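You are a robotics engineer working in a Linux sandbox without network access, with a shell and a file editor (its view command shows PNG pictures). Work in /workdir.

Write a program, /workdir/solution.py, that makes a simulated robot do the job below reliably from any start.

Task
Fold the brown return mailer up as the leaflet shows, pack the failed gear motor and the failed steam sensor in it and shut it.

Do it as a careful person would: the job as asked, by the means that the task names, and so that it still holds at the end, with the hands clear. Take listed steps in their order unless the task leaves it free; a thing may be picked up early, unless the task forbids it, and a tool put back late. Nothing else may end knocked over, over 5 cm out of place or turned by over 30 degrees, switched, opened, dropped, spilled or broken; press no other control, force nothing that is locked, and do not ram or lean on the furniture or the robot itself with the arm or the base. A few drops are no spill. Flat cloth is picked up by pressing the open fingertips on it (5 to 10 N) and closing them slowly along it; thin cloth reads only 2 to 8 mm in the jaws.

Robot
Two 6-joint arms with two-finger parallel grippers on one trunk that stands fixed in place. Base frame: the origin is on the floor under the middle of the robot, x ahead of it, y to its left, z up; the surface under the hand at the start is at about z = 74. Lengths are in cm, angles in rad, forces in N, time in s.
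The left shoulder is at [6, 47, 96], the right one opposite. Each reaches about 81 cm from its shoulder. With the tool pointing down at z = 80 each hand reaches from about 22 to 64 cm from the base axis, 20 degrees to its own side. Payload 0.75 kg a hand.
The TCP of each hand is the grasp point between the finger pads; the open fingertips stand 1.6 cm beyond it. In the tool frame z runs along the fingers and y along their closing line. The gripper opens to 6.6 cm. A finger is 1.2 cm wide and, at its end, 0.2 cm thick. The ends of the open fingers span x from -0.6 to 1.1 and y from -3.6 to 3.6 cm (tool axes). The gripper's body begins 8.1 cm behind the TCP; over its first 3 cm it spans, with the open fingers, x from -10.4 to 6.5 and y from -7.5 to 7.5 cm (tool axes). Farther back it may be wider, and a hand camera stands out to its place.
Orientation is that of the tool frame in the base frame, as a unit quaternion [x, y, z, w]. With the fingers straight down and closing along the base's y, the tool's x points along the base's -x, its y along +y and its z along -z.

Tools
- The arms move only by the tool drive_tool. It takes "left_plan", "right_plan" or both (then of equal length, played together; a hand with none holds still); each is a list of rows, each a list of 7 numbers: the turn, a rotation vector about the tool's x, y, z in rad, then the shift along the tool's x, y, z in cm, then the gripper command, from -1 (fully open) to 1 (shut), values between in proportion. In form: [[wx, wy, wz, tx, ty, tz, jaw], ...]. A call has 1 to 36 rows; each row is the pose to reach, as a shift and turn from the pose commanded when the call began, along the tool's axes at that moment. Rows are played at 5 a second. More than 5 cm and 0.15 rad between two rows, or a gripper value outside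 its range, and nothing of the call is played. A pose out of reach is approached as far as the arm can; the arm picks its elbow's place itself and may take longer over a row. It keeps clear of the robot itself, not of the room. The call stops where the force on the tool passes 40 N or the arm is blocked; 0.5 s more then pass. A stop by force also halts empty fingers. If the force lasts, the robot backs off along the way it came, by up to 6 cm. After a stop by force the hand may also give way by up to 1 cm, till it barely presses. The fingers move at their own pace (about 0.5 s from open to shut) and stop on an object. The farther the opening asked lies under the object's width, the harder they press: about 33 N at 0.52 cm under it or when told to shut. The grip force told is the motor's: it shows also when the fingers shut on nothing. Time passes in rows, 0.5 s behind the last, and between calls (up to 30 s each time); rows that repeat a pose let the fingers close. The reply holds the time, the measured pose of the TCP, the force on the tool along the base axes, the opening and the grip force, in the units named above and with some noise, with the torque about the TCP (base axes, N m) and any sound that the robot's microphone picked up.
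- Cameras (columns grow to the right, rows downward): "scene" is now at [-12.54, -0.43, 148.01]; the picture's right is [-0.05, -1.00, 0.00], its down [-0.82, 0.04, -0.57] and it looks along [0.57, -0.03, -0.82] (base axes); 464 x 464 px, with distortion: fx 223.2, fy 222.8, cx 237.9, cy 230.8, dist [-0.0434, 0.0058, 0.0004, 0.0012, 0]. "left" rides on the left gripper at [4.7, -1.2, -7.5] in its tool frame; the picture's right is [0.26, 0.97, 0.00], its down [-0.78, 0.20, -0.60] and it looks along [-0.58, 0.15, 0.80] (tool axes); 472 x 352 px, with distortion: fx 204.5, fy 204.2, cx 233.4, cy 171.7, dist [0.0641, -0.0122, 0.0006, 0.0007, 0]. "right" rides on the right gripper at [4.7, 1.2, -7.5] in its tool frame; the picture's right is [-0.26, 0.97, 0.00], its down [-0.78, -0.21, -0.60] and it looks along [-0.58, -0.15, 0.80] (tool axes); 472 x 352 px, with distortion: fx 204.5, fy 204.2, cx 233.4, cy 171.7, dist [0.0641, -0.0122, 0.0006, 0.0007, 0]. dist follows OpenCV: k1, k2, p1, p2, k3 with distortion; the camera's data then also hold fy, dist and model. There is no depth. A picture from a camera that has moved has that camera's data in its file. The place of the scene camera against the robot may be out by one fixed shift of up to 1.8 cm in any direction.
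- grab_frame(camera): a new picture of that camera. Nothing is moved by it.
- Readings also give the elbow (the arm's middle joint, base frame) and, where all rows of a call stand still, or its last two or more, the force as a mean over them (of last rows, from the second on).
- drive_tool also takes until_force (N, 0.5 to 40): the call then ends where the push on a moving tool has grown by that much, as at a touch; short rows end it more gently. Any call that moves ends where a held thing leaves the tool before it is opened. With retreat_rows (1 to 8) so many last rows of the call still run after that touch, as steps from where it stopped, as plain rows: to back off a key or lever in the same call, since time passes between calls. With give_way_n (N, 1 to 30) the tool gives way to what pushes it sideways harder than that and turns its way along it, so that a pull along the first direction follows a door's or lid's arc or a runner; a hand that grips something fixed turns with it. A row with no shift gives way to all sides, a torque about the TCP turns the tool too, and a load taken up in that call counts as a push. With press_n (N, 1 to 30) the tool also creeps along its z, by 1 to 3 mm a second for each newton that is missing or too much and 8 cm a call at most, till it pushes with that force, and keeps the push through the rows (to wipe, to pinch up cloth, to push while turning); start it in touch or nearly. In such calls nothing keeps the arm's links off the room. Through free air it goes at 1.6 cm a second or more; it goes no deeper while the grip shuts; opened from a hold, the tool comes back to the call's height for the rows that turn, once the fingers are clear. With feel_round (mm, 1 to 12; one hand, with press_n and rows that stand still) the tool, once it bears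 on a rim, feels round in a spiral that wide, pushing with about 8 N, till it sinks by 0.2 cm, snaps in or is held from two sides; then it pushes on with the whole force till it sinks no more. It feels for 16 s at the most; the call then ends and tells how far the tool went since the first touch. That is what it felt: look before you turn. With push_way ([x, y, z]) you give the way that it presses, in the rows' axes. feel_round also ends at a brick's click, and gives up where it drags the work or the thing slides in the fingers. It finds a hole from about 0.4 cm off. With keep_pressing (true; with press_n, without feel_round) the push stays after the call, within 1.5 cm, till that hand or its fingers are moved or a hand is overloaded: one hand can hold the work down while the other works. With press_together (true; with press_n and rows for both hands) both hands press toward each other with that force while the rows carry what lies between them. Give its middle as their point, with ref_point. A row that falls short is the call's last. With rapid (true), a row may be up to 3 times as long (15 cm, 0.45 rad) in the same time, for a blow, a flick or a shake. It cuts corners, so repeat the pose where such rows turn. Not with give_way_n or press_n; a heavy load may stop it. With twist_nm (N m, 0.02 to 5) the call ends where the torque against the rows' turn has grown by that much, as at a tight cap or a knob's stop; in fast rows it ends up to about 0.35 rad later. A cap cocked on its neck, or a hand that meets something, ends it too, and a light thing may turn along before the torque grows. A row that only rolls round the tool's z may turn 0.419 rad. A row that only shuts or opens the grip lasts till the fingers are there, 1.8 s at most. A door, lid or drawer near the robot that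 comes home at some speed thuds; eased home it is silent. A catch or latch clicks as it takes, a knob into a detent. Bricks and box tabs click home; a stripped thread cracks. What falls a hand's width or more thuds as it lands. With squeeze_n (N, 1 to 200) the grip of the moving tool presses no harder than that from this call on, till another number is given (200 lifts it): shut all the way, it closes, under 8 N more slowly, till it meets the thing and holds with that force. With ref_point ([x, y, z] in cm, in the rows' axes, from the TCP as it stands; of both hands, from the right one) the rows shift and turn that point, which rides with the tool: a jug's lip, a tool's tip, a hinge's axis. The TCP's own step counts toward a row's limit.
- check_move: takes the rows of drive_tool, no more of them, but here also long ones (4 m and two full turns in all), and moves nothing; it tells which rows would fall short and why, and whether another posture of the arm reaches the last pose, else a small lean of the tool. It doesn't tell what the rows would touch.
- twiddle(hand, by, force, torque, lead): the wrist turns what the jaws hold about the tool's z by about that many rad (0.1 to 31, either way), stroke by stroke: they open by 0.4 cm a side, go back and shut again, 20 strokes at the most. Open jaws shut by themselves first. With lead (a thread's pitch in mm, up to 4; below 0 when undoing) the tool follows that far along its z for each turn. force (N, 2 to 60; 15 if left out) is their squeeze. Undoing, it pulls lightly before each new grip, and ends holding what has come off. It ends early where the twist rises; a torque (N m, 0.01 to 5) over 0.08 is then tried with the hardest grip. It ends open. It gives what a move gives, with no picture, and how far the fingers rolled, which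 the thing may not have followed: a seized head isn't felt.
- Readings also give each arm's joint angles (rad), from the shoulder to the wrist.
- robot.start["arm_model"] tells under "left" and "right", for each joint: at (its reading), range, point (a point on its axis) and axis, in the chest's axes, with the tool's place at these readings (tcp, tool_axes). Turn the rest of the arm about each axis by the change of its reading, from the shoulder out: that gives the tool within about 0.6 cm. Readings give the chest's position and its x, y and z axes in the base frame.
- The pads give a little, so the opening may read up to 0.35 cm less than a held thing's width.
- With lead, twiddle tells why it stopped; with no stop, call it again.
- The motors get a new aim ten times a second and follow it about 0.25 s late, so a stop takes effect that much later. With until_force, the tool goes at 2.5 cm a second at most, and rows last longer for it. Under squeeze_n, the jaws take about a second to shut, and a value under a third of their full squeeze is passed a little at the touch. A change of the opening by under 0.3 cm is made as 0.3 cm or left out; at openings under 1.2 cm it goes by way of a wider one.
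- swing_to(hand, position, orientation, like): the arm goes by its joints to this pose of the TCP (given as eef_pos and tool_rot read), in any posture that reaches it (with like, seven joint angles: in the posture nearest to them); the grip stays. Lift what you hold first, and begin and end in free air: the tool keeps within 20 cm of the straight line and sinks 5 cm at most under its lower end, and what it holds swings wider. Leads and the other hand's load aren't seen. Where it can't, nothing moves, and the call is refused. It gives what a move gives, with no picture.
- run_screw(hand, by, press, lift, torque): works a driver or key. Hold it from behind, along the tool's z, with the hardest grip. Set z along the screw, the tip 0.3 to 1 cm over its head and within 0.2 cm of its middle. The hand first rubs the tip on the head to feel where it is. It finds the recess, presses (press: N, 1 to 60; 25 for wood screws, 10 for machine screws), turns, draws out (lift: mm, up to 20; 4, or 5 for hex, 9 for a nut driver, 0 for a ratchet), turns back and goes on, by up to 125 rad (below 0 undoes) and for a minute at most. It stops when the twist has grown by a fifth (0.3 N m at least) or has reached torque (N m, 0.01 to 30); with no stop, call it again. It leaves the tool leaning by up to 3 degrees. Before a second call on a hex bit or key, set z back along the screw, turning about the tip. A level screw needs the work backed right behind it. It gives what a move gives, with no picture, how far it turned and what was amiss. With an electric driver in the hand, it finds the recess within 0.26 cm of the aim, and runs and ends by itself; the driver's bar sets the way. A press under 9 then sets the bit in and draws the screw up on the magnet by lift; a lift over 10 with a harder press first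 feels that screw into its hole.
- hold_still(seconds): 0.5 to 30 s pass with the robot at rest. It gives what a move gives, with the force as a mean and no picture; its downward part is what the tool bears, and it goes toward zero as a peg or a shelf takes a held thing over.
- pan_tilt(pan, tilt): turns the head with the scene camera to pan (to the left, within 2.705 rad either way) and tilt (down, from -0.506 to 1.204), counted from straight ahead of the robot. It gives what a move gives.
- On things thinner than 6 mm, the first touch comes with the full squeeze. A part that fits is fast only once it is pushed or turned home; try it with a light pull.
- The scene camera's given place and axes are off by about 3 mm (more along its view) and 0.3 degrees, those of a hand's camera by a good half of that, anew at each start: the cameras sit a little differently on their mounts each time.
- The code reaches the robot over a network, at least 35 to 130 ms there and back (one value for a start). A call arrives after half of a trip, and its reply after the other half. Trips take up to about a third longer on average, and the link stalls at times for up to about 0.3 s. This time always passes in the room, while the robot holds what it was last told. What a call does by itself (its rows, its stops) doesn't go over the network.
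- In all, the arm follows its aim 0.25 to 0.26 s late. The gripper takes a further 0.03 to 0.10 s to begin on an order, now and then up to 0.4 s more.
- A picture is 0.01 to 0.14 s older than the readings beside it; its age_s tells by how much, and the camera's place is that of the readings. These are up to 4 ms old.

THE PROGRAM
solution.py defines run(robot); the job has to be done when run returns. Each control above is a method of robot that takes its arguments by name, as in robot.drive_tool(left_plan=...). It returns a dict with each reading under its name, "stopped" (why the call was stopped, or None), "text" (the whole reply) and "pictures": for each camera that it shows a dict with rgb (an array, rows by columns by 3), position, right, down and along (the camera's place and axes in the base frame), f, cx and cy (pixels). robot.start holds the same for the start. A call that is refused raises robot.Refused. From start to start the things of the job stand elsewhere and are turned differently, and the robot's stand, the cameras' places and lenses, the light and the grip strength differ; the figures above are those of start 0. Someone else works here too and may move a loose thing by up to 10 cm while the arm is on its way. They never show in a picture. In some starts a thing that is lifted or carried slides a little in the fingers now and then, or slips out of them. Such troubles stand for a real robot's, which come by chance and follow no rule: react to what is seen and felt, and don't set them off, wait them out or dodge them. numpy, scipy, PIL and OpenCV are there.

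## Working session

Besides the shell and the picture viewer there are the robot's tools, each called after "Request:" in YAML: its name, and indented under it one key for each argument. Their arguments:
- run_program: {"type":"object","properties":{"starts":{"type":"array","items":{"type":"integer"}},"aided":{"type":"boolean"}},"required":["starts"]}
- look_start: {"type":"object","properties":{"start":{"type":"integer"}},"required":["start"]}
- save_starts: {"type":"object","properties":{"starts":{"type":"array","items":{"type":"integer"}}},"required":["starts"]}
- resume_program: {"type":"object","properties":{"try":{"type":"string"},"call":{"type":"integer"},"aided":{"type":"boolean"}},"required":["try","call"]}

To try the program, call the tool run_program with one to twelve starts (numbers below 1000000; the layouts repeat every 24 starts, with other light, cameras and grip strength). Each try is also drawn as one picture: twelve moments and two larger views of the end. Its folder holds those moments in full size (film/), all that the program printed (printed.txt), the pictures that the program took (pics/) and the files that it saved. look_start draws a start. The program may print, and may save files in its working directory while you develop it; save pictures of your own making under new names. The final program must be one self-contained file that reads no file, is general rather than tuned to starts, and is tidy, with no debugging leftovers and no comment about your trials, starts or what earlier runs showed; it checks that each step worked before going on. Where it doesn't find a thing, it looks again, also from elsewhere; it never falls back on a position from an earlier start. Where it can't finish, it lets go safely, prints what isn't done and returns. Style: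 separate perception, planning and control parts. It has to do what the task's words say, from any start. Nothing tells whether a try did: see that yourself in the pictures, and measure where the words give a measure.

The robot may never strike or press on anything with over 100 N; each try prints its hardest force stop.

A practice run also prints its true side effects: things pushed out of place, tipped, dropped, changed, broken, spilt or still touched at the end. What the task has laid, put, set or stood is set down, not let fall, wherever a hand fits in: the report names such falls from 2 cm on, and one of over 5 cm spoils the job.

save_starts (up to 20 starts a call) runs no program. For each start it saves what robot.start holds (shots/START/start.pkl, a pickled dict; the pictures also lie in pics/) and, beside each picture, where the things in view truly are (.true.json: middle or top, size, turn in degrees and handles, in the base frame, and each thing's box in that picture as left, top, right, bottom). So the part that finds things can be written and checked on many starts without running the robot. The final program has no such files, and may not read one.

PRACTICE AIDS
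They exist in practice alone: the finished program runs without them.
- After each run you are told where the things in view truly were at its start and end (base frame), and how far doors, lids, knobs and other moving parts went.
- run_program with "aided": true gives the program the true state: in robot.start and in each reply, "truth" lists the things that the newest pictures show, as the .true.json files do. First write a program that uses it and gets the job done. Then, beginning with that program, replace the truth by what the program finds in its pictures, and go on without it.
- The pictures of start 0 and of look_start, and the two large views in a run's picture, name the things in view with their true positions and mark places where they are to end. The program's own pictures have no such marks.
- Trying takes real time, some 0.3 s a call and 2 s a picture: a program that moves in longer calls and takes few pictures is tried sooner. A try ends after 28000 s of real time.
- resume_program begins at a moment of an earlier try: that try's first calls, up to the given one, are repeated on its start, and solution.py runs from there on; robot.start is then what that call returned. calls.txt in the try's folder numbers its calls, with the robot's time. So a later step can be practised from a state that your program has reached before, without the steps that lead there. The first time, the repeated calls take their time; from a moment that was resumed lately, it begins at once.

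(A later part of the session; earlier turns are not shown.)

View /workdir/tmp/endcheck.png

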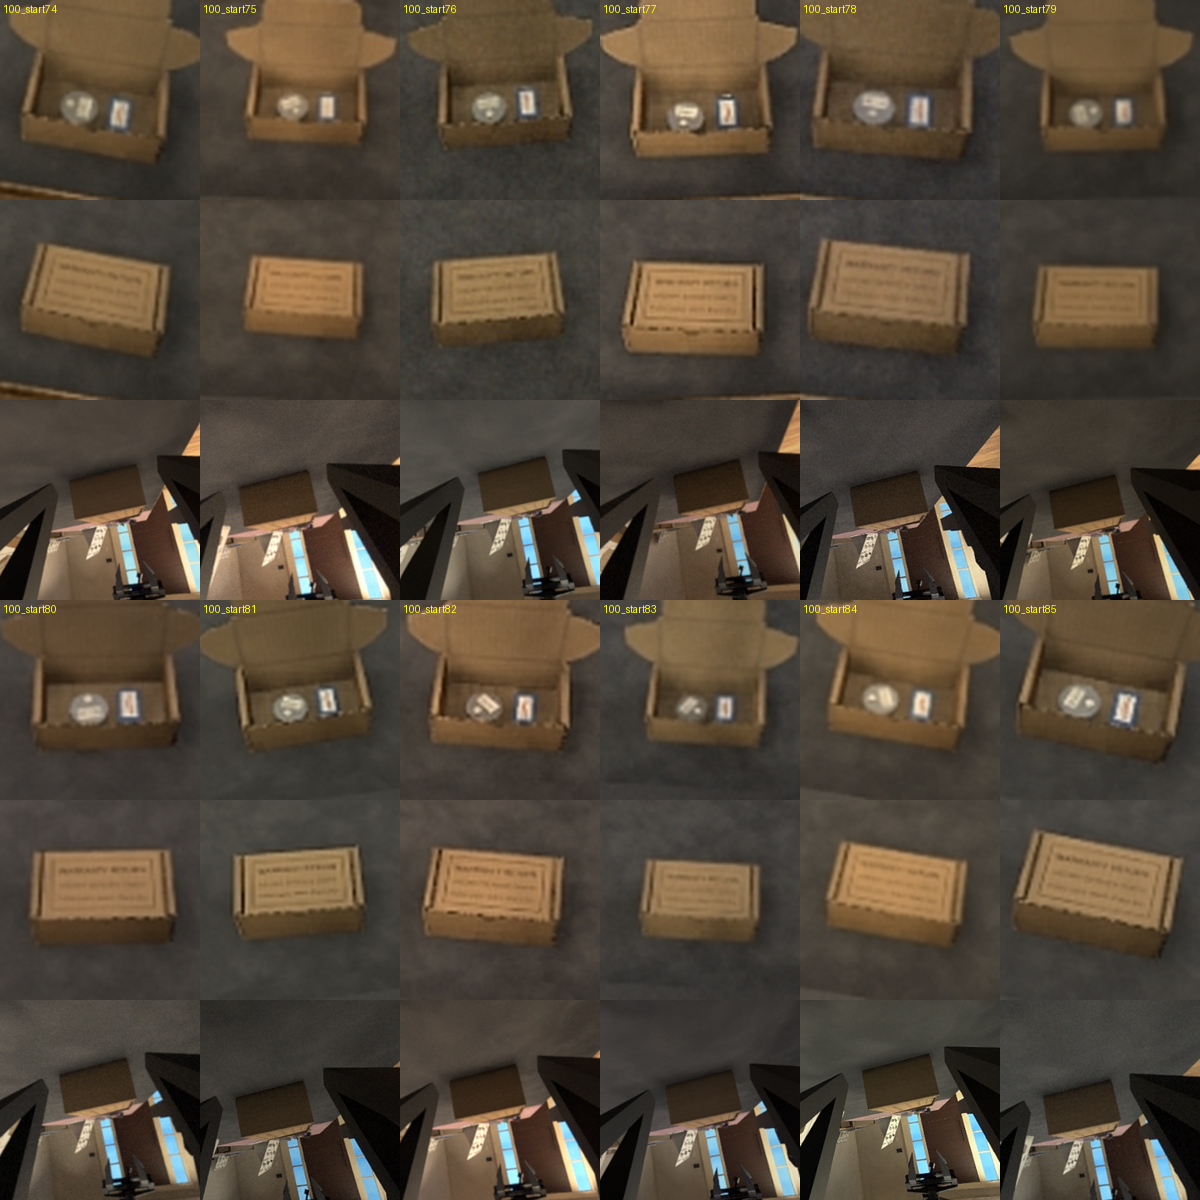

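Request:
run_program:
  starts: [86,87,88,89,90,91,92,93,94,95,96,97]

```text
start 86: the program ran to its end; ended at 231 s after 178 calls; force stops 0; side effects: none; picture: runs/101_start86/film.png
truly, at the start (base frame, cm): brown return mailer middle [35.9, -1.8, 74.1], turned -69.0 degrees; failed gear motor middle [41.8, 29.2, 74.9], turned -141.0 degrees; brown return mailer inside top [36.2, -1.6, 74.3], turned -69.0 degrees; failed steam sensor middle [39.4, -28.2, 74.9], turned -93.0 degrees; brown return mailer left outer wall middle [31.8, 8.7, 74.1], turned to -0.0 degrees (shut 90.0, open 0.0); brown return mailer left wall top middle [30.7, 11.8, 74.1], turned to -0.0 degrees (shut 90.0, open 0.0); brown return mailer right front ear middle [32.3, -14.0, 74.1], turned to -0.0 degrees (shut 90.0, open 0.0); brown return mailer left back ear middle [39.4, 10.4, 74.1], turned to 0.0 degrees (shut 90.0, open 0.0); brown return mailer left inner wall middle [29.6, 14.7, 74.1], turned to -0.0 degrees (shut 90.0, open 0.0); brown return mailer right outer wall middle [39.9, -12.3, 74.1], turned to -0.0 degrees (shut 90.0, open 0.0); brown return mailer right wall top middle [41.0, -15.3, 74.1], turned to -0.0 degrees (shut 90.0, open 0.0); brown return mailer front wall middle [28.6, -4.5, 74.1], turned to 0.0 degrees (shut 90.0, open 0.0); brown return mailer left front ear middle [25.1, 5.0, 74.1], turned to -0.0 degrees (shut 90.0, open 0.0); brown return mailer right inner wall middle [42.1, -18.2, 74.1], turned to -0.0 degrees (shut 90.0, open 0.0); brown return mailer back wall middle [43.2, 1.0, 74.1], turned to -0.0 degrees (shut 90.0, open 0.0); brown return mailer left lid wing middle [47.0, 12.4, 74.1], turned to 0.0 degrees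 (shut 90.0, open 0.0)
truly, at the end (base frame, cm): brown return mailer middle [39.2, -0.2, 74.1], turned -106.0 degrees; failed gear motor middle [42.9, 38.9, 74.9], turned -142.0 degrees; brown return mailer inside top [39.6, -0.3, 74.3], turned -106.0 degrees; failed steam sensor middle [42.5, -39.5, 74.9], turned -54.0 degrees; brown return mailer left lid wing middle [48.3, 6.8, 84.5], turned to 0.2 degrees (shut 90.0, open 0.0); brown return mailer right lid wing middle [43.1, -11.1, 84.5], turned to 0.4 degrees (shut 90.0, open 0.0); brown return mailer left inner wall middle [44.2, 16.7, 74.3], turned to 0.2 degrees (shut 90.0, open 0.0); brown return mailer left front ear middle [36.8, 11.0, 76.9], turned to -6.2 degrees (shut 90.0, open 0.0); brown return mailer right inner wall middle [34.3, -17.2, 74.2], turned to 0.1 degrees (shut 90.0, open 0.0); brown return mailer left back ear middle [47.2, 8.0, 76.9], turned to 1.4 degrees (shut 90.0, open 0.0); brown return mailer left wall top middle [43.3, 13.7, 74.2], turned to 0.3 degrees (shut 90.0, open 0.0); brown return mailer right back ear middle [41.6, -11.5, 76.8], turned to -1.1 degrees (shut 90.0, open 0.0); brown return mailer right front ear middle [31.1, -8.4, 76.9], turned to -6.2 degrees (shut 90.0, open 0.0); brown return mailer right wall top middle [35.2, -14.1, 74.2], turned to 0.1 degrees (shut 90.0, open 0.0); brown return mailer left outer wall middle [42.4, 10.6, 74.2], turned to 0.7 degrees (shut 90.0, open 0.0); brown return mailer tuck flap middle [46.9, -2.5, 91.7], turned to 0.7 degrees (shut 90.0, open 0.0)
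truly, parts that move: brown return mailer left outer wall turns from 90 (shut) to 0 (open) degrees: -0 at the start, -0 to 1.8 on the way, 0.7 at the end; brown return mailer left wall top turns from 90 (shut) to 0 (open) degrees: -0 at the start, -0 to 0.3 on the way, 0.3 at the end; brown return mailer right front ear turns from 90 (shut) to 0 (open) degrees: -0 at the start, -17.6 to 0.1 on the way, -6.2 at the end; brown return mailer left back ear turns from 90 (shut) to 0 (open) degrees: 0 at the start, -24.1 to 42.5 on the way, 1.4 at the end; brown return mailer left inner wall turns from 90 (shut) to 0 (open) degrees: -0 at the start, -0 to 0.2 on the way, 0.2 at the end; brown return mailer right outer wall turns from 90 (shut) to 0 (open) degrees: -0 at the start, -0 to 0.5 on the way, 0.3 at the end; brown return mailer right wall top turns from 90 (shut) to 0 (open) degrees: -0 at the start, -0 to 0.1 on the way, 0.1 at the end; brown return mailer front wall turns from 90 (shut) to 0 (open) degrees: 0 at the start, 0 to 144.4 on the way, 83.2 at the end
Could not fold the left front ear in: the mailer does not look as it should.
Could not fold the left front ear in: the mailer does not look as it should.
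Could not fold the left front ear in: the mailer does not look as it should.
Could not fold the left front ear in: the mailer does not look as it should.
Not done: fold the left front ear in; fold the right front ear in; fold the left back ear in; fold the right back ear in; roll the right side wall in; roll the left side wall in; set the box straight; pack the gear motor; pack the steam sensor; fold the wings; shut the lid.

start 87: the program ran to its end; ended at 550 s after 417 calls; force stops 1, the hardest at 40 N; side effects: none; picture: runs/101_start87/film.png
truly, at the start (base frame, cm): brown return mailer middle [38.3, 6.3, 74.1], turned -104.0 degrees; failed gear motor middle [44.4, 28.8, 74.9], turned -18.0 degrees; brown return mailer inside top [38.7, 6.2, 74.3], turned -104.0 degrees; failed steam sensor middle [32.5, -26.4, 74.9], turned -128.0 degrees; brown return mailer right inner wall middle [34.2, -10.8, 74.1], turned to -0.0 degrees (shut 90.0, open 0.0); brown return mailer right wall top middle [34.9, -7.8, 74.1], turned to -0.0 degrees (shut 90.0, open 0.0); brown return mailer right outer wall middle [35.7, -4.6, 74.1], turned to -0.0 degrees (shut 90.0, open 0.0); brown return mailer right front ear middle [28.5, -1.7, 74.1], turned to -0.0 degrees (shut 90.0, open 0.0); brown return mailer right back ear middle [43.4, -5.3, 74.1], turned to 0.0 degrees (shut 90.0, open 0.0); brown return mailer left front ear middle [33.3, 18.0, 74.1], turned to -0.0 degrees (shut 90.0, open 0.0); brown return mailer front wall middle [30.8, 8.2, 74.1], turned to 0.0 degrees (shut 90.0, open 0.0); brown return mailer right lid wing middle [51.2, -6.3, 74.1], turned to 0.0 degrees (shut 90.0, open 0.0); brown return mailer left outer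 wall middle [41.0, 17.3, 74.1], turned to -0.0 degrees (shut 90.0, open 0.0); brown return mailer left wall top middle [41.7, 20.4, 74.1], turned to -0.0 degrees (shut 90.0, open 0.0); brown return mailer back wall middle [45.9, 4.5, 74.1], turned to -0.0 degrees (shut 90.0, open 0.0); brown return mailer left inner wall middle [42.5, 23.5, 74.1], turned to -0.0 degrees (shut 90.0, open 0.0)
truly, at the end (base frame, cm): brown return mailer right wall top middle [35.8, -7.8, 80.0], turned to 80.2 degrees (shut 90.0, open 0.0); brown return mailer left wall top middle [36.3, 8.3, 80.0], turned to 85.2 degrees (shut 90.0, open 0.0); brown return mailer right outer wall middle [35.8, -8.1, 77.1], turned to 89.6 degrees (shut 90.0, open 0.0); brown return mailer right inner wall middle [35.8, -7.4, 77.2], turned to 99.0 degrees (shut 90.0, open 0.0); brown return mailer left outer wall middle [36.3, 8.6, 77.1], turned to 89.5 degrees (shut 90.0, open 0.0); brown return mailer right lid wing middle [36.0, -6.5, 77.7], turned to 103.3 degrees (shut 90.0, open 0.0); brown return mailer left inner wall middle [36.3, 7.9, 77.2], turned to 94.0 degrees (shut 90.0, open 0.0); brown return mailer left lid wing middle [36.4, 7.2, 77.6], turned to 96.7 degrees (shut 90.0, open 0.0); brown return mailer lid middle [36.1, 0.3, 79.7], turned to 91.5 degrees (shut 90.0, open 0.0); brown return mailer front wall middle [31.1, 0.4, 77.0], turned to 89.1 degrees (shut 90.0, open 0.0); brown return mailer back wall middle [40.9, 0.1, 77.1], turned to 91.3 degrees (shut 90.0, open 0.0); leaflet middle [75.0, 0.9, 87.3], turned -86.0 degrees
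truly, parts that move: brown return mailer right inner wall turns from 90 (shut) to 0 (open) degrees: -0 at the start, -0 to 109.7 on the way, 99 at the end; brown return mailer right wall top turns from 90 (shut) to 0 (open) degrees: -0 at the start, -0 to 89.3 on the way, 80.2 at the end; brown return mailer right outer wall turns from 90 (shut) to 0 (open) degrees: -0 at the start, -0 to 90.5 on the way, 89.6 at the end; brown return mailer right front ear turns from 90 (shut) to 0 (open) degrees: -0 at the start, -17 to 172 on the way, 89.4 at the end; brown return mailer right back ear turns from 90 (shut) to 0 (open) degrees: 0 at the start, -23.9 to 172 on the way, 89.4 at the end; brown return mailer left front ear turns from 90 (shut) to 0 (open) degrees: -0 at the start, -17 to 172 on the way, 89.4 at the end; brown return mailer front wall turns from 90 (shut) to 0 (open) degrees: 0 at the start, 0 to 144.2 on the way, 89.1 at the end; brown return mailer right lid wing turns from 90 (shut) to 0 (open) degrees: 0 at the start, 0 to 172 on the way, 103.3 at the end
The mailer is packed and shut.

start 88: the program ran to its end; ended at 573 s after 417 calls; force stops 0; side effects: none; picture: runs/101_start88/film.png
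truly, at the start (base frame, cm): brown return mailer middle [33.5, 4.6, 74.1], turned -59.0 degrees; failed gear motor middle [45.1, 32.5, 74.9], turned -66.0 degrees; brown return mailer inside top [33.8, 4.8, 74.3], turned -59.0 degrees; failed steam sensor middle [54.2, -23.0, 74.9], turned -141.0 degrees; brown return mailer right front ear middle [32.1, -8.0, 74.1], turned to -0.0 degrees (shut 90.0, open 0.0); brown return mailer left back ear middle [34.8, 17.2, 74.1], turned to 0.0 degrees (shut 90.0, open 0.0); brown return mailer right outer wall middle [39.2, -5.0, 74.1], turned to -0.0 degrees (shut 90.0, open 0.0); brown return mailer right wall top middle [40.9, -7.8, 74.1], turned to -0.0 degrees (shut 90.0, open 0.0); brown return mailer left lid wing middle [41.9, 20.5, 74.1], turned to 0.0 degrees (shut 90.0, open 0.0); brown return mailer right inner wall middle [42.5, -10.5, 74.1], turned to -0.0 degrees (shut 90.0, open 0.0); brown return mailer left outer wall middle [27.7, 14.3, 74.1], turned to -0.0 degrees (shut 90.0, open 0.0); brown return mailer front wall middle [26.8, 0.6, 74.1], turned to 0.0 degrees (shut 90.0, open 0.0); brown return mailer left wall top middle [26.0, 17.1, 74.1], turned to -0.0 degrees (shut 90.0, open 0.0); brown return mailer back wall middle [40.2, 8.6, 74.1], turned to -0.0 degrees (shut 90.0, open 0.0); brown return mailer lid middle [46.7, 12.5, 74.1], turned to -0.0 degrees (shut 90.0, open 0.0); brown return mailer left inner wall middle [24.4, 19.8, 74.1], turned to -0.0 degrees (shut 90.0, open 0.0)
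truly, at the end (base frame, cm): brown return mailer right wall top middle [35.5, -7.4, 80.0], turned to 78.8 degrees (shut 90.0, open 0.0); brown return mailer left wall top middle [35.5, 8.7, 80.0], turned to 87.3 degrees (shut 90.0, open 0.0); brown return mailer right outer wall middle [35.5, -7.7, 77.1], turned to 89.6 degrees (shut 90.0, open 0.0); brown return mailer left outer wall middle [35.5, 9.0, 77.1], turned to 89.5 degrees (shut 90.0, open 0.0); brown return mailer right inner wall middle [35.5, -7.0, 77.3], turned to 100.3 degrees (shut 90.0, open 0.0); brown return mailer left inner wall middle [35.5, 8.3, 77.2], turned to 92.0 degrees (shut 90.0, open 0.0); brown return mailer left lid wing middle [35.6, 7.6, 77.6], turned to 96.4 degrees (shut 90.0, open 0.0); brown return mailer lid middle [35.5, 0.6, 79.7], turned to 91.5 degrees (shut 90.0, open 0.0); brown return mailer back wall middle [40.3, 0.7, 77.1], turned to 91.3 degrees (shut 90.0, open 0.0); brown return mailer front wall middle [30.6, 0.6, 77.0], turned to 89.1 degrees (shut 90.0, open 0.0); leaflet middle [72.0, -7.1, 87.3], turned -94.0 degrees
truly, parts that move: brown return mailer right front ear turns from 90 (shut) to 0 (open) degrees: -0 at the start, -17.1 to 172 on the way, 89.4 at the end; brown return mailer left back ear turns from 90 (shut) to 0 (open) degrees: 0 at the start, -25.3 to 172 on the way, 89.4 at the end; brown return mailer right outer wall turns from 90 (shut) to 0 (open) degrees: -0 at the start, -0 to 90.5 on the way, 89.6 at the end; brown return mailer right wall top turns from 90 (shut) to 0 (open) degrees: -0 at the start, -0 to 88.7 on the way, 78.8 at the end; brown return mailer left lid wing turns from 90 (shut) to 0 (open) degrees: 0 at the start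, 0 to 172 on the way, 96.4 at the end; brown return mailer right inner wall turns from 90 (shut) to 0 (open) degrees: -0 at the start, -0 to 109.4 on the way, 100.3 at the end; brown return mailer left outer wall turns from 90 (shut) to 0 (open) degrees: -0 at the start, -0.3 to 90.4 on the way, 89.5 at the end; brown return mailer front wall turns from 90 (shut) to 0 (open) degrees: 0 at the start, 0 to 144.2 on the way, 89.1 at the end
The mailer is packed and shut.

start 89: the program ran to its end; ended at 547 s after 411 calls; force stops 0; side effects: none; picture: runs/101_start89/film.png
truly, at the start (base frame, cm): brown return mailer middle [33.5, 5.2, 74.1], turned -128.0 degrees; failed gear motor middle [42.6, 32.7, 74.9], turned 84.0 degrees; brown return mailer inside top [33.8, 5.0, 74.3], turned -128.0 degrees; failed steam sensor middle [39.1, -26.2, 74.9], turned -169.0 degrees; brown return mailer right back ear middle [33.3, -7.5, 74.1], turned to 0.0 degrees (shut 90.0, open 0.0); brown return mailer right lid wing middle [39.9, -11.6, 74.1], turned to 0.0 degrees (shut 90.0, open 0.0); brown return mailer right outer wall middle [26.6, -3.7, 74.1], turned to -0.0 degrees (shut 90.0, open 0.0); brown return mailer right wall top middle [24.6, -6.2, 74.1], turned to -0.0 degrees (shut 90.0, open 0.0); brown return mailer right inner wall middle [22.6, -8.7, 74.1], turned to -0.0 degrees (shut 90.0, open 0.0); brown return mailer back wall middle [39.6, 0.4, 74.1], turned to -0.0 degrees (shut 90.0, open 0.0); brown return mailer lid middle [45.7, -4.3, 74.1], turned to -0.0 degrees (shut 90.0, open 0.0); brown return mailer left inner wall middle [44.3, 19.1, 74.1], turned to -0.0 degrees (shut 90.0, open 0.0); brown return mailer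 tuck flap middle [51.4, -8.7, 74.1], turned to -0.0 degrees (shut 90.0, open 0.0); brown return mailer right front ear middle [21.2, 1.9, 74.1], turned to -0.0 degrees (shut 90.0, open 0.0); brown return mailer left wall top middle [42.4, 16.6, 74.1], turned to -0.0 degrees (shut 90.0, open 0.0); brown return mailer left front ear middle [33.6, 17.9, 74.1], turned to -0.0 degrees (shut 90.0, open 0.0)
truly, at the end (base frame, cm): brown return mailer right wall top middle [36.8, -7.5, 80.0], turned to 80.2 degrees (shut 90.0, open 0.0); brown return mailer left wall top middle [37.1, 8.6, 80.0], turned to 79.6 degrees (shut 90.0, open 0.0); brown return mailer right outer wall middle [36.8, -7.8, 77.1], turned to 89.6 degrees (shut 90.0, open 0.0); brown return mailer right inner wall middle [36.8, -7.1, 77.2], turned to 99.0 degrees (shut 90.0, open 0.0); brown return mailer left outer wall middle [37.1, 8.9, 77.1], turned to 89.6 degrees (shut 90.0, open 0.0); brown return mailer right lid wing middle [37.0, -6.2, 77.7], turned to 103.3 degrees (shut 90.0, open 0.0); brown return mailer left inner wall middle [37.1, 8.2, 77.3], turned to 99.5 degrees (shut 90.0, open 0.0); brown return mailer left lid wing middle [37.2, 7.5, 77.6], turned to 96.7 degrees (shut 90.0, open 0.0); brown return mailer lid middle [37.0, 0.5, 79.7], turned to 91.5 degrees (shut 90.0, open 0.0); brown return mailer back wall middle [41.8, 0.5, 77.1], turned to 91.3 degrees (shut 90.0, open 0.0); brown return mailer front wall middle [32.0, 0.6, 77.0], turned to 89.1 degrees (shut 90.0, open 0.0); leaflet middle [71.9, 13.5, 87.3], turned -81.0 degrees
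truly, parts that move: brown return mailer right back ear turns from 90 (shut) to 0 (open) degrees: 0 at the start, -25 to 172 on the way, 89.4 at the end; brown return mailer right lid wing turns from 90 (shut) to 0 (open) degrees: 0 at the start, 0 to 172 on the way, 103.3 at the end; brown return mailer right outer wall turns from 90 (shut) to 0 (open) degrees: -0 at the start, -0 to 90.5 on the way, 89.6 at the end; brown return mailer right wall top turns from 90 (shut) to 0 (open) degrees: -0 at the start, -0 to 88.1 on the way, 80.2 at the end; brown return mailer right inner wall turns from 90 (shut) to 0 (open) degrees: -0 at the start, -0 to 110.2 on the way, 99 at the end; brown return mailer back wall turns from 90 (shut) to 0 (open) degrees: -0 at the start, -0 to 140.8 on the way, 91.3 at the end; brown return mailer lid turns from 90 (shut) to 0 (open) degrees: -0 at the start, -8 to 91.5 on the way, 91.5 at the end; brown return mailer left inner wall turns from 90 (shut) to 0 (open) degrees: -0 at the start, -0.1 to 100.7 on the way, 99.5 at the end
The mailer is packed and shut.

start 90: the program ran to its end; ended at 577 s after 433 calls; force stops 0; side effects: none; picture: runs/101_start90/film.png
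truly, at the start (base frame, cm): brown return mailer middle [38.1, -5.7, 74.1], turned -52.0 degrees; failed gear motor middle [40.2, 32.2, 74.9], turned 74.0 degrees; brown return mailer inside top [38.5, -5.5, 74.3], turned -52.0 degrees; failed steam sensor middle [48.3, -32.3, 74.9], turned 42.0 degrees; brown return mailer left back ear middle [38.0, 7.0, 74.1], turned to 0.0 degrees (shut 90.0, open 0.0); brown return mailer left wall top middle [29.3, 5.7, 74.1], turned to -0.0 degrees (shut 90.0, open 0.0); brown return mailer left outer wall middle [31.2, 3.2, 74.1], turned to -0.0 degrees (shut 90.0, open 0.0); brown return mailer left inner wall middle [27.3, 8.2, 74.1], turned to -0.0 degrees (shut 90.0, open 0.0); brown return mailer left lid wing middle [44.7, 11.1, 74.1], turned to 0.0 degrees (shut 90.0, open 0.0); brown return mailer left front ear middle [25.9, -2.4, 74.1], turned to -0.0 degrees (shut 90.0, open 0.0); brown return mailer back wall middle [44.3, -0.9, 74.1], turned to -0.0 degrees (shut 90.0, open 0.0); brown return mailer lid middle [50.4, 3.7, 74.1], turned to -0.0 degrees (shut 90.0, open 0.0); brown return mailer front wall middle [32.0, -10.5, 74.1], turned to 0.0 degrees (shut 90.0, open 0.0); brown return mailer right front ear middle [38.3, -18.4, 74.1], turned to -0.0 degrees (shut 90.0, open 0.0); brown return mailer tuck flap middle [56.1, 8.2, 74.1], turned to -0.0 degrees (shut 90.0, open 0.0); brown return mailer right outer wall middle [45.0, -14.6, 74.1], turned to -0.0 degrees (shut 90.0, open 0.0)
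truly, at the end (base frame, cm): brown return mailer left wall top middle [37.3, 9.2, 80.0], turned to 85.1 degrees (shut 90.0, open 0.0); brown return mailer right wall top middle [36.0, -6.8, 80.0], turned to 81.7 degrees (shut 90.0, open 0.0); brown return mailer left outer wall middle [37.3, 9.5, 77.1], turned to 89.5 degrees (shut 90.0, open 0.0); brown return mailer left inner wall middle [37.3, 8.8, 77.2], turned to 94.2 degrees (shut 90.0, open 0.0); brown return mailer left lid wing middle [37.4, 8.1, 77.6], turned to 96.7 degrees (shut 90.0, open 0.0); brown return mailer right outer wall middle [36.0, -7.1, 77.1], turned to 89.6 degrees (shut 90.0, open 0.0); brown return mailer right inner wall middle [36.1, -6.4, 77.2], turned to 97.5 degrees (shut 90.0, open 0.0); brown return mailer right lid wing middle [36.3, -5.5, 77.7], turned to 103.3 degrees (shut 90.0, open 0.0); brown return mailer lid middle [36.7, 1.2, 79.7], turned to 91.5 degrees (shut 90.0, open 0.0); brown return mailer back wall middle [41.5, 0.8, 77.1], turned to 91.3 degrees (shut 90.0, open 0.0); brown return mailer front wall middle [31.7, 1.6, 77.0], turned to 89.1 degrees (shut 90.0, open 0.0); leaflet middle [77.7, -10.4, 87.3], turned -94.0 degrees
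truly, parts that move: brown return mailer left back ear turns from 90 (shut) to 0 (open) degrees: 0 at the start, -24.4 to 172 on the way, 89.4 at the end; brown return mailer left wall top turns from 90 (shut) to 0 (open) degrees: -0 at the start, -0 to 99.6 on the way, 85.1 at the end; brown return mailer left outer wall turns from 90 (shut) to 0 (open) degrees: -0 at the start, -0 to 90.4 on the way, 89.5 at the end; brown return mailer left inner wall turns from 90 (shut) to 0 (open) degrees: -0 at the start, -0 to 108.3 on the way, 94.2 at the end; brown return mailer left lid wing turns from 90 (shut) to 0 (open) degrees: 0 at the start, 0 to 172 on the way, 96.7 at the end; brown return mailer left front ear turns from 90 (shut) to 0 (open) degrees: -0 at the start, -14.3 to 172 on the way, 89.4 at the end; brown return mailer back wall turns from 90 (shut) to 0 (open) degrees: -0 at the start, -0 to 140.4 on the way, 91.3 at the end; brown return mailer lid turns from 90 (shut) to 0 (open) degrees: -0 at the start, -9.1 to 91.5 on the way, 91.5 at the end
Could not move the steam sensor out of the way: the steam sensor is no longer where it was.
The mailer is packed and shut.

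start 91: the program ran to its end; ended at 602 s after 420 calls; force stops 0; side effects: none; picture: runs/101_start91/film.png
truly, at the start (base frame, cm): brown return mailer middle [36.6, -2.8, 74.1], turned -54.0 degrees; failed gear motor middle [39.3, 31.7, 74.9], turned -25.0 degrees; brown return mailer inside top [36.9, -2.6, 74.3], turned -54.0 degrees; failed steam sensor middle [49.4, -33.2, 74.9], turned -49.0 degrees; brown return mailer right inner wall middle [46.9, -17.1, 74.1], turned to -0.0 degrees (shut 90.0, open 0.0); brown return mailer right wall top middle [45.1, -14.6, 74.1], turned to -0.0 degrees (shut 90.0, open 0.0); brown return mailer right front ear middle [36.3, -15.5, 74.1], turned to -0.0 degrees (shut 90.0, open 0.0); brown return mailer right outer wall middle [43.2, -12.0, 74.1], turned to -0.0 degrees (shut 90.0, open 0.0); brown return mailer right back ear middle [48.7, -6.6, 74.1], turned to 0.0 degrees (shut 90.0, open 0.0); brown return mailer left wall top middle [28.1, 8.9, 74.1], turned to -0.0 degrees (shut 90.0, open 0.0); brown return mailer left outer wall middle [30.0, 6.3, 74.1], turned to -0.0 degrees (shut 90.0, open 0.0); brown return mailer left inner wall middle [26.3, 11.4, 74.1], turned to -0.0 degrees (shut 90.0, open 0.0); brown return mailer front wall middle [30.3, -7.4, 74.1], turned to 0.0 degrees (shut 90.0, open 0.0); brown return mailer left front ear middle [24.5, 0.9, 74.1], turned to -0.0 degrees (shut 90.0, open 0.0); brown return mailer left back ear middle [36.9, 9.8, 74.1], turned to 0.0 degrees (shut 90.0, open 0.0); brown return mailer back wall middle [42.9, 1.7, 74.1], turned to -0.0 degrees (shut 90.0, open 0.0)
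truly, at the end (base frame, cm): brown return mailer right wall top middle [36.6, -7.9, 80.0], turned to 81.4 degrees (shut 90.0, open 0.0); brown return mailer left wall top middle [36.3, 8.1, 80.0], turned to 81.9 degrees (shut 90.0, open 0.0); brown return mailer right outer wall middle [36.6, -8.2, 77.1], turned to 89.6 degrees (shut 90.0, open 0.0); brown return mailer right inner wall middle [36.6, -7.5, 77.2], turned to 97.8 degrees (shut 90.0, open 0.0); brown return mailer left outer wall middle [36.3, 8.5, 77.1], turned to 89.6 degrees (shut 90.0, open 0.0); brown return mailer right lid wing middle [36.7, -6.6, 77.7], turned to 103.3 degrees (shut 90.0, open 0.0); brown return mailer left inner wall middle [36.3, 7.7, 77.2], turned to 97.3 degrees (shut 90.0, open 0.0); brown return mailer left lid wing middle [36.4, 7.1, 77.6], turned to 96.9 degrees (shut 90.0, open 0.0); brown return mailer lid middle [36.5, 0.1, 79.7], turned to 91.5 degrees (shut 90.0, open 0.0); brown return mailer front wall middle [31.5, 0.0, 77.0], turned to 89.1 degrees (shut 90.0, open 0.0); brown return mailer back wall middle [41.3, 0.2, 77.1], turned to 91.3 degrees (shut 90.0, open 0.0)
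truly, parts that move: brown return mailer right inner wall turns from 90 (shut) to 0 (open) degrees: -0 at the start, -0 to 109.6 on the way, 97.8 at the end; brown return mailer right wall top turns from 90 (shut) to 0 (open) degrees: -0 at the start, -0 to 89 on the way, 81.4 at the end; brown return mailer right front ear turns from 90 (shut) to 0 (open) degrees: -0 at the start, -17.4 to 172 on the way, 89.4 at the end; brown return mailer right outer wall turns from 90 (shut) to 0 (open) degrees: -0 at the start, -0 to 90.4 on the way, 89.6 at the end; brown return mailer right back ear turns from 90 (shut) to 0 (open) degrees: 0 at the start, -8.9 to 172 on the way, 89.4 at the end; brown return mailer left wall top turns from 90 (shut) to 0 (open) degrees: -0 at the start, -0.1 to 99.5 on the way, 81.9 at the end; brown return mailer left outer wall turns from 90 (shut) to 0 (open) degrees: -0 at the start, -0 to 90.5 on the way, 89.6 at the end; brown return mailer left inner wall turns from 90 (shut) to 0 (open) degrees: -0 at the start, -0.1 to 112.7 on the way, 97.3 at the end
Could not move the steam sensor out of the way: the steam sensor is no longer where it was.
The mailer is packed and shut.

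start 92: the program ran to its end; ended at 550 s after 415 calls; force stops 0; side effects: none; picture: runs/101_start92/film.png
truly, at the start (base frame, cm): brown return mailer middle [34.2, -13.4, 74.1], turned -75.0 degrees; failed gear motor middle [38.8, 24.7, 74.9], turned -35.0 degrees; brown return mailer inside top [34.6, -13.3, 74.3], turned -75.0 degrees; failed steam sensor middle [57.9, -24.9, 74.9], turned -13.0 degrees; brown return mailer right inner wall middle [38.8, -30.4, 74.1], turned to -0.0 degrees (shut 90.0, open 0.0); brown return mailer right wall top middle [38.0, -27.4, 74.1], turned to -0.0 degrees (shut 90.0, open 0.0); brown return mailer right outer wall middle [37.2, -24.3, 74.1], turned to -0.0 degrees (shut 90.0, open 0.0); brown return mailer left inner wall middle [29.6, 3.6, 74.1], turned to -0.0 degrees (shut 90.0, open 0.0); brown return mailer right back ear middle [44.3, -21.2, 74.1], turned to 0.0 degrees (shut 90.0, open 0.0); brown return mailer left wall top middle [30.5, 0.6, 74.1], turned to -0.0 degrees (shut 90.0, open 0.0); brown return mailer right front ear middle [29.5, -25.2, 74.1], turned to -0.0 degrees (shut 90.0, open 0.0); brown return mailer left back ear middle [39.0, -1.7, 74.1], turned to 0.0 degrees (shut 90.0, open 0.0); brown return mailer left outer wall middle [31.3, -2.6, 74.1], turned to -0.0 degrees (shut 90.0, open 0.0); brown return mailer right lid wing middle [51.6, -18.4, 74.1], turned to 0.0 degrees (shut 90.0, open 0.0); brown return mailer left lid wing middle [46.7, -0.4, 74.1], turned to 0.0 degrees (shut 90.0, open 0.0); brown return mailer left front ear middle [24.2, -5.6, 74.1], turned to -0.0 degrees (shut 90.0, open 0.0)
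truly, at the end (base frame, cm): brown return mailer right wall top middle [35.6, -8.0, 80.0], turned to 78.8 degrees (shut 90.0, open 0.0); brown return mailer left wall top middle [36.6, 8.0, 80.0], turned to 81.5 degrees (shut 90.0, open 0.0); brown return mailer right outer wall middle [35.6, -8.3, 77.1], turned to 89.6 degrees (shut 90.0, open 0.0); brown return mailer right inner wall middle [35.6, -7.6, 77.3], turned to 100.4 degrees (shut 90.0, open 0.0); brown return mailer left outer wall middle [36.6, 8.4, 77.1], turned to 89.6 degrees (shut 90.0, open 0.0); brown return mailer left inner wall middle [36.6, 7.7, 77.2], turned to 97.7 degrees (shut 90.0, open 0.0); brown return mailer left lid wing middle [36.6, 7.0, 77.6], turned to 96.3 degrees (shut 90.0, open 0.0); brown return mailer lid middle [36.1, 0.0, 79.7], turned to 91.5 degrees (shut 90.0, open 0.0); brown return mailer back wall middle [40.9, -0.3, 77.1], turned to 91.3 degrees (shut 90.0, open 0.0); brown return mailer front wall middle [31.2, 0.3, 77.0], turned to 89.1 degrees (shut 90.0, open 0.0); leaflet middle [77.1, -11.8, 87.3], turned -78.0 degrees
truly, parts that move: brown return mailer right inner wall turns from 90 (shut) to 0 (open) degrees: -0 at the start, -0.1 to 109.6 on the way, 100.4 at the end; brown return mailer right wall top turns from 90 (shut) to 0 (open) degrees: -0 at the start, -0 to 90.2 on the way, 78.8 at the end; brown return mailer right outer wall turns from 90 (shut) to 0 (open) degrees: -0 at the start, -0 to 90.5 on the way, 89.6 at the end; brown return mailer left inner wall turns from 90 (shut) to 0 (open) degrees: -0 at the start, -0 to 110.1 on the way, 97.7 at the end; brown return mailer right back ear turns from 90 (shut) to 0 (open) degrees: 0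 at the start, -10.3 to 172 on the way, 89.4 at the end; brown return mailer left wall top turns from 90 (shut) to 0 (open) degrees: -0 at the start, -0 to 99.5 on the way, 81.5 at the end; brown return mailer right front ear turns from 90 (shut) to 0 (open) degrees: -0 at the start, -21.8 to 172 on the way, 89.4 at the end; brown return mailer left back ear turns from 90 (shut) to 0 (open) degrees: 0 at the start, -24.4 to 172 on the way, 89.4 at the end
The mailer is packed and shut.

start 93: the program ran to its end; ended at 587 s after 433 calls; force stops 0; side effects: none; picture: runs/101_start93/film.png
truly, at the start (base frame, cm): brown return mailer middle [36.6, -8.6, 74.1], turned -86.0 degrees; failed gear motor middle [44.3, 33.8, 74.9], turned 89.0 degrees; brown return mailer inside top [37.0, -8.5, 74.3], turned -86.0 degrees; failed steam sensor middle [56.4, -33.5, 74.9], turned -172.0 degrees; brown return mailer left inner wall middle [35.3, 9.0, 74.1], turned to -0.0 degrees (shut 90.0, open 0.0); brown return mailer left wall top middle [35.5, 5.9, 74.1], turned to -0.0 degrees (shut 90.0, open 0.0); brown return mailer left outer wall middle [35.7, 2.7, 74.1], turned to -0.0 degrees (shut 90.0, open 0.0); brown return mailer left front ear middle [28.2, 1.0, 74.1], turned to -0.0 degrees (shut 90.0, open 0.0); brown return mailer left back ear middle [43.5, 2.1, 74.1], turned to 0.0 degrees (shut 90.0, open 0.0); brown return mailer right outer wall middle [37.4, -19.8, 74.1], turned to -0.0 degrees (shut 90.0, open 0.0); brown return mailer right wall top middle [37.7, -23.0, 74.1], turned to -0.0 degrees (shut 90.0, open 0.0); brown return mailer right inner wall middle [37.9, -26.2, 74.1], turned to -0.0 degrees (shut 90.0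, open 0.0); brown return mailer right front ear middle [29.7, -19.2, 74.1], turned to -0.0 degrees (shut 90.0, open 0.0); brown return mailer right back ear middle [45.0, -18.1, 74.1], turned to 0.0 degrees (shut 90.0, open 0.0); brown return mailer front wall middle [28.8, -9.1, 74.1], turned to 0.0 degrees (shut 90.0, open 0.0); brown return mailer left lid wing middle [51.3, 1.9, 74.1], turned to 0.0 degrees (shut 90.0, open 0.0)
truly, at the end (base frame, cm): brown return mailer right wall top middle [35.5, -7.3, 80.0], turned to 79.7 degrees (shut 90.0, open 0.0); brown return mailer left wall top middle [36.9, 8.7, 80.0], turned to 80.3 degrees (shut 90.0, open 0.0); brown return mailer right outer wall middle [35.5, -7.6, 77.1], turned to 89.6 degrees (shut 90.0, open 0.0); brown return mailer left outer wall middle [36.9, 9.0, 77.1], turned to 89.6 degrees (shut 90.0, open 0.0); brown return mailer right inner wall middle [35.5, -6.9, 77.3], turned to 99.5 degrees (shut 90.0, open 0.0); brown return mailer left inner wall middle [36.8, 8.3, 77.2], turned to 98.9 degrees (shut 90.0, open 0.0); brown return mailer right lid wing middle [35.8, -6.0, 77.7], turned to 103.3 degrees (shut 90.0, open 0.0); brown return mailer left lid wing middle [36.9, 7.6, 77.6], turned to 96.7 degrees (shut 90.0, open 0.0); brown return mailer lid middle [36.2, 0.7, 79.7], turned to 91.5 degrees (shut 90.0, open 0.0); brown return mailer back wall middle [41.0, 0.3, 77.1], turned to 91.3 degrees (shut 90.0, open 0.0); brown return mailer front wall middle [31.3, 1.1, 77.0], turned to 89.1 degrees (shut 90.0, open 0.0); leaflet middle [71.8, 3.6, 87.3], turned -86.0 degrees
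truly, parts that move: brown return mailer left inner wall turns from 90 (shut) to 0 (open) degrees: -0 at the start, -0.1 to 100.5 on the way, 98.9 at the end; brown return mailer left wall top turns from 90 (shut) to 0 (open) degrees: -0 at the start, -0.1 to 99.5 on the way, 80.3 at the end; brown return mailer left outer wall turns from 90 (shut) to 0 (open) degrees: -0 at the start, -0 to 90.4 on the way, 89.6 at the end; brown return mailer left front ear turns from 90 (shut) to 0 (open) degrees: -0 at the start, -17.6 to 172 on the way, 89.4 at the end; brown return mailer left back ear turns from 90 (shut) to 0 (open) degrees: 0 at the start, -8.6 to 172 on the way, 89.4 at the end; brown return mailer right outer wall turns from 90 (shut) to 0 (open) degrees: -0 at the start, -0 to 90.5 on the way, 89.6 at the end; brown return mailer right wall top turns from 90 (shut) to 0 (open) degrees: -0 at the start, -0 to 89.6 on the way, 79.7 at the end; brown return mailer right inner wall turns from 90 (shut) to 0 (open) degrees: -0 at the start, -0 to 109.7 on the way, 99.5 at the end
Could not move the steam sensor out of the way: the steam sensor is no longer where it was.
The mailer is packed and shut.

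start 94: the program ran to its end; ended at 554 s after 415 calls; force stops 0; side effects: none; picture: runs/101_start94/film.png
truly, at the start (base frame, cm): brown return mailer middle [38.2, -2.6, 74.1], turned -120.0 degrees; failed gear motor middle [40.6, 31.2, 74.9], turned -72.0 degrees; brown return mailer inside top [38.5, -2.8, 74.3], turned -120.0 degrees; failed steam sensor middle [44.1, -28.6, 74.9], turned 93.0 degrees; brown return mailer left front ear middle [36.7, 10.0, 74.1], turned to -0.0 degrees (shut 90.0, open 0.0); brown return mailer left wall top middle [45.6, 9.9, 74.1], turned to -0.0 degrees (shut 90.0, open 0.0); brown return mailer left outer wall middle [43.9, 7.1, 74.1], turned to -0.0 degrees (shut 90.0, open 0.0); brown return mailer left inner wall middle [47.2, 12.6, 74.1], turned to -0.0 degrees (shut 90.0, open 0.0); brown return mailer front wall middle [31.5, 1.4, 74.1], turned to 0.0 degrees (shut 90.0, open 0.0); brown return mailer left back ear middle [49.9, 2.3, 74.1], turned to 0.0 degrees (shut 90.0, open 0.0); brown return mailer right back ear middle [39.7, -15.2, 74.1], turned to 0.0 degrees (shut 90.0, open 0.0); brown return mailer right wall top middle [30.9, -15.1, 74.1], turned to -0.0 degrees (shut 90.0, open 0.0); brown return mailer right inner wall middle [29.3, -17.8, 74.1], turned to -0.0 degrees (shut 90.0, open 0.0); brown return mailer right outer wall middle [32.5, -12.3, 74.1], turned to -0.0 degrees (shut 90.0, open 0.0); brown return mailer right lid wing middle [46.8, -18.4, 74.1], turned to 0.0 degrees (shut 90.0, open 0.0); brown return mailer back wall middle [44.9, -6.5, 74.1], turned to -0.0 degrees (shut 90.0, open 0.0)
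truly, at the end (base frame, cm): brown return mailer right wall top middle [35.1, -7.1, 80.0], turned to 79.5 degrees (shut 90.0, open 0.0); brown return mailer left wall top middle [35.8, 8.9, 80.0], turned to 80.0 degrees (shut 90.0, open 0.0); brown return mailer right outer wall middle [35.1, -7.5, 77.1], turned to 89.6 degrees (shut 90.0, open 0.0); brown return mailer left outer wall middle [35.9, 9.2, 77.1], turned to 89.6 degrees (shut 90.0, open 0.0); brown return mailer right inner wall middle [35.1, -6.8, 77.3], turned to 99.7 degrees (shut 90.0, open 0.0); brown return mailer left inner wall middle [35.8, 8.5, 77.3], turned to 99.2 degrees (shut 90.0, open 0.0); brown return mailer left lid wing middle [35.9, 7.8, 77.6], turned to 96.8 degrees (shut 90.0, open 0.0); brown return mailer right lid wing middle [35.3, -5.9, 77.7], turned to 103.3 degrees (shut 90.0, open 0.0); brown return mailer lid middle [35.5, 0.9, 79.7], turned to 91.5 degrees (shut 90.0, open 0.0); brown return mailer front wall middle [30.5, 1.1, 77.0], turned to 89.1 degrees (shut 90.0, open 0.0); brown return mailer back wall middle [40.3, 0.6, 77.1], turned to 91.3 degrees (shut 90.0, open 0.0); leaflet middle [75.2, 1.1, 87.3], turned -92.0 degrees
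truly, parts that move: brown return mailer left front ear turns from 90 (shut) to 0 (open) degrees: -0 at the start, -17.8 to 172 on the way, 89.4 at the end; brown return mailer left wall top turns from 90 (shut) to 0 (open) degrees: -0 at the start, -0.2 to 99.4 on the way, 80 at the end; brown return mailer left outer wall turns from 90 (shut) to 0 (open) degrees: -0 at the start, -0 to 90.4 on the way, 89.6 at the end; brown return mailer left inner wall turns from 90 (shut) to 0 (open) degrees: -0 at the start, -0.2 to 100.5 on the way, 99.2 at the end; brown return mailer front wall turns from 90 (shut) to 0 (open) degrees: 0 at the start, 0 to 144.5 on the way, 89.1 at the end; brown return mailer left back ear turns from 90 (shut) to 0 (open) degrees: 0 at the start, -9 to 172 on the way, 89.4 at the end; brown return mailer right back ear turns from 90 (shut) to 0 (open) degrees: 0 at the start, -24.1 to 172 on the way, 89.4 at the end; brown return mailer right wall top turns from 90 (shut) to 0 (open) degrees: -0 at the start, -0 to 90.1 on the way, 79.5 at the end
The mailer is packed and shut.

start 95: the program ran to its end; ended at 562 s after 410 calls; force stops 0; side effects: none; picture: runs/101_start95/film.png
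truly, at the start (base frame, cm): brown return mailer middle [35.1, -1.9, 74.1], turned -82.0 degrees; failed gear motor middle [39.5, 29.3, 74.9], turned -104.0 degrees; brown return mailer inside top [35.5, -1.9, 74.3], turned -82.0 degrees; failed steam sensor middle [30.6, -28.9, 74.9], turned -89.0 degrees; brown return mailer right outer wall middle [36.7, -13.0, 74.1], turned to -0.0 degrees (shut 90.0, open 0.0); brown return mailer right front ear middle [29.0, -13.0, 74.1], turned to -0.0 degrees (shut 90.0, open 0.0); brown return mailer right wall top middle [37.2, -16.2, 74.1], turned to -0.0 degrees (shut 90.0, open 0.0); brown return mailer right inner wall middle [37.6, -19.4, 74.1], turned to -0.0 degrees (shut 90.0, open 0.0); brown return mailer front wall middle [27.4, -3.0, 74.1], turned to 0.0 degrees (shut 90.0, open 0.0); brown return mailer right back ear middle [44.1, -10.8, 74.1], turned to 0.0 degrees (shut 90.0, open 0.0); brown return mailer left outer wall middle [33.5, 9.2, 74.1], turned to -0.0 degrees (shut 90.0, open 0.0); brown return mailer left wall top middle [33.0, 12.4, 74.1], turned to -0.0 degrees (shut 90.0, open 0.0); brown return mailer back wall middle [42.8, -0.8, 74.1], turned to -0.0 degrees (shut 90.0, open 0.0); brown return mailer left inner wall middle [32.6, 15.5, 74.1], turned to -0.0 degrees (shut 90.0, open 0.0); brown return mailer left back ear middle [41.2, 9.2, 74.1], turned to 0.0 degrees (shut 90.0, open 0.0); brown return mailer left front ear middle [26.1, 7.0, 74.1], turned to -0.0 degrees (shut 90.0, open 0.0)
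truly, at the end (base frame, cm): brown return mailer right wall top middle [36.8, -8.1, 80.0], turned to 80.2 degrees (shut 90.0, open 0.0); brown return mailer left wall top middle [36.7, 8.0, 80.0], turned to 85.8 degrees (shut 90.0, open 0.0); brown return mailer right outer wall middle [36.8, -8.4, 77.1], turned to 89.6 degrees (shut 90.0, open 0.0); brown return mailer right inner wall middle [36.8, -7.7, 77.2], turned to 99.0 degrees (shut 90.0, open 0.0); brown return mailer left outer wall middle [36.7, 8.3, 77.1], turned to 89.5 degrees (shut 90.0, open 0.0); brown return mailer right lid wing middle [36.9, -6.8, 77.7], turned to 103.3 degrees (shut 90.0, open 0.0); brown return mailer left inner wall middle [36.7, 7.6, 77.2], turned to 93.5 degrees (shut 90.0, open 0.0); brown return mailer left lid wing middle [36.8, 6.9, 77.6], turned to 96.8 degrees (shut 90.0, open 0.0); brown return mailer lid middle [36.7, -0.1, 79.7], turned to 91.5 degrees (shut 90.0, open 0.0); brown return mailer back wall middle [41.6, 0.0, 77.1], turned to 91.3 degrees (shut 90.0, open 0.0); brown return mailer front wall middle [31.8, -0.1, 77.0], turned to 89.1 degrees (shut 90.0, open 0.0); leaflet middle [75.8, 9.6, 87.3], turned -87.0 degrees
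truly, parts that move: brown return mailer right outer wall turns from 90 (shut) to 0 (open) degrees: -0 at the start, -0.1 to 90.5 on the way, 89.6 at the end; brown return mailer right front ear turns from 90 (shut) to 0 (open) degrees: -0 at the start, -18.1 to 172 on the way, 89.4 at the end; brown return mailer right wall top turns from 90 (shut) to 0 (open) degrees: -0 at the start, -0 to 90.5 on the way, 80.2 at the end; brown return mailer right inner wall turns from 90 (shut) to 0 (open) degrees: -0 at the start, -0 to 109.8 on the way, 99 at the end; brown return mailer front wall turns from 90 (shut) to 0 (open) degrees: 0 at the start, 0 to 144.6 on the way, 89.1 at the end; brown return mailer right back ear turns from 90 (shut) to 0 (open) degrees: 0 at the start, -8.9 to 172 on the way, 89.4 at the end; brown return mailer left outer wall turns from 90 (shut) to 0 (open) degrees: -0 at the start, -0 to 90.4 on the way, 89.5 at the end; brown return mailer left wall top turns from 90 (shut) to 0 (open) degrees: -0 at the start, -0 to 99.6 on the way, 85.8 at the end
The mailer is packed and shut.

start 96: the program ran to its end; ended at 566 s after 438 calls; force stops 0; side effects: none; picture: runs/101_start96/film.png
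truly, at the start (base frame, cm): brown return mailer middle [35.2, 4.8, 74.1], turned -108.0 degrees; failed gear motor middle [50.8, 24.3, 74.9], turned -47.0 degrees; brown return mailer inside top [35.6, 4.7, 74.3], turned -108.0 degrees; failed steam sensor middle [43.7, -23.4, 74.9], turned -54.0 degrees; brown return mailer right inner wall middle [29.8, -12.0, 74.1], turned to -0.0 degrees (shut 90.0, open 0.0); brown return mailer right wall top middle [30.8, -9.0, 74.1], turned to -0.0 degrees (shut 90.0, open 0.0); brown return mailer right outer wall middle [31.8, -5.9, 74.1], turned to -0.0 degrees (shut 90.0, open 0.0); brown return mailer right back ear middle [39.4, -7.2, 74.1], turned to 0.0 degrees (shut 90.0, open 0.0); brown return mailer left front ear middle [31.0, 16.8, 74.1], turned to -0.0 degrees (shut 90.0, open 0.0); brown return mailer right front ear middle [24.8, -2.5, 74.1], turned to -0.0 degrees (shut 90.0, open 0.0); brown return mailer left outer wall middle [38.6, 15.5, 74.1], turned to -0.0 degrees (shut 90.0, open 0.0); brown return mailer front wall middle [27.8, 7.2, 74.1], turned to 0.0 degrees (shut 90.0, open 0.0); brown return mailer left wall top middle [39.6, 18.6, 74.1], turned to -0.0 degrees (shut 90.0, open 0.0); brown return mailer right lid wing middle [47.1, -8.8, 74.1], turned to 0.0 degrees (shut 90.0, open 0.0); brown return mailer left inner wall middle [40.6, 21.6, 74.1], turned to -0.0 degrees (shut 90.0, open 0.0); brown return mailer back wall middle [42.7, 2.4, 74.1], turned to -0.0 degrees (shut 90.0, open 0.0)
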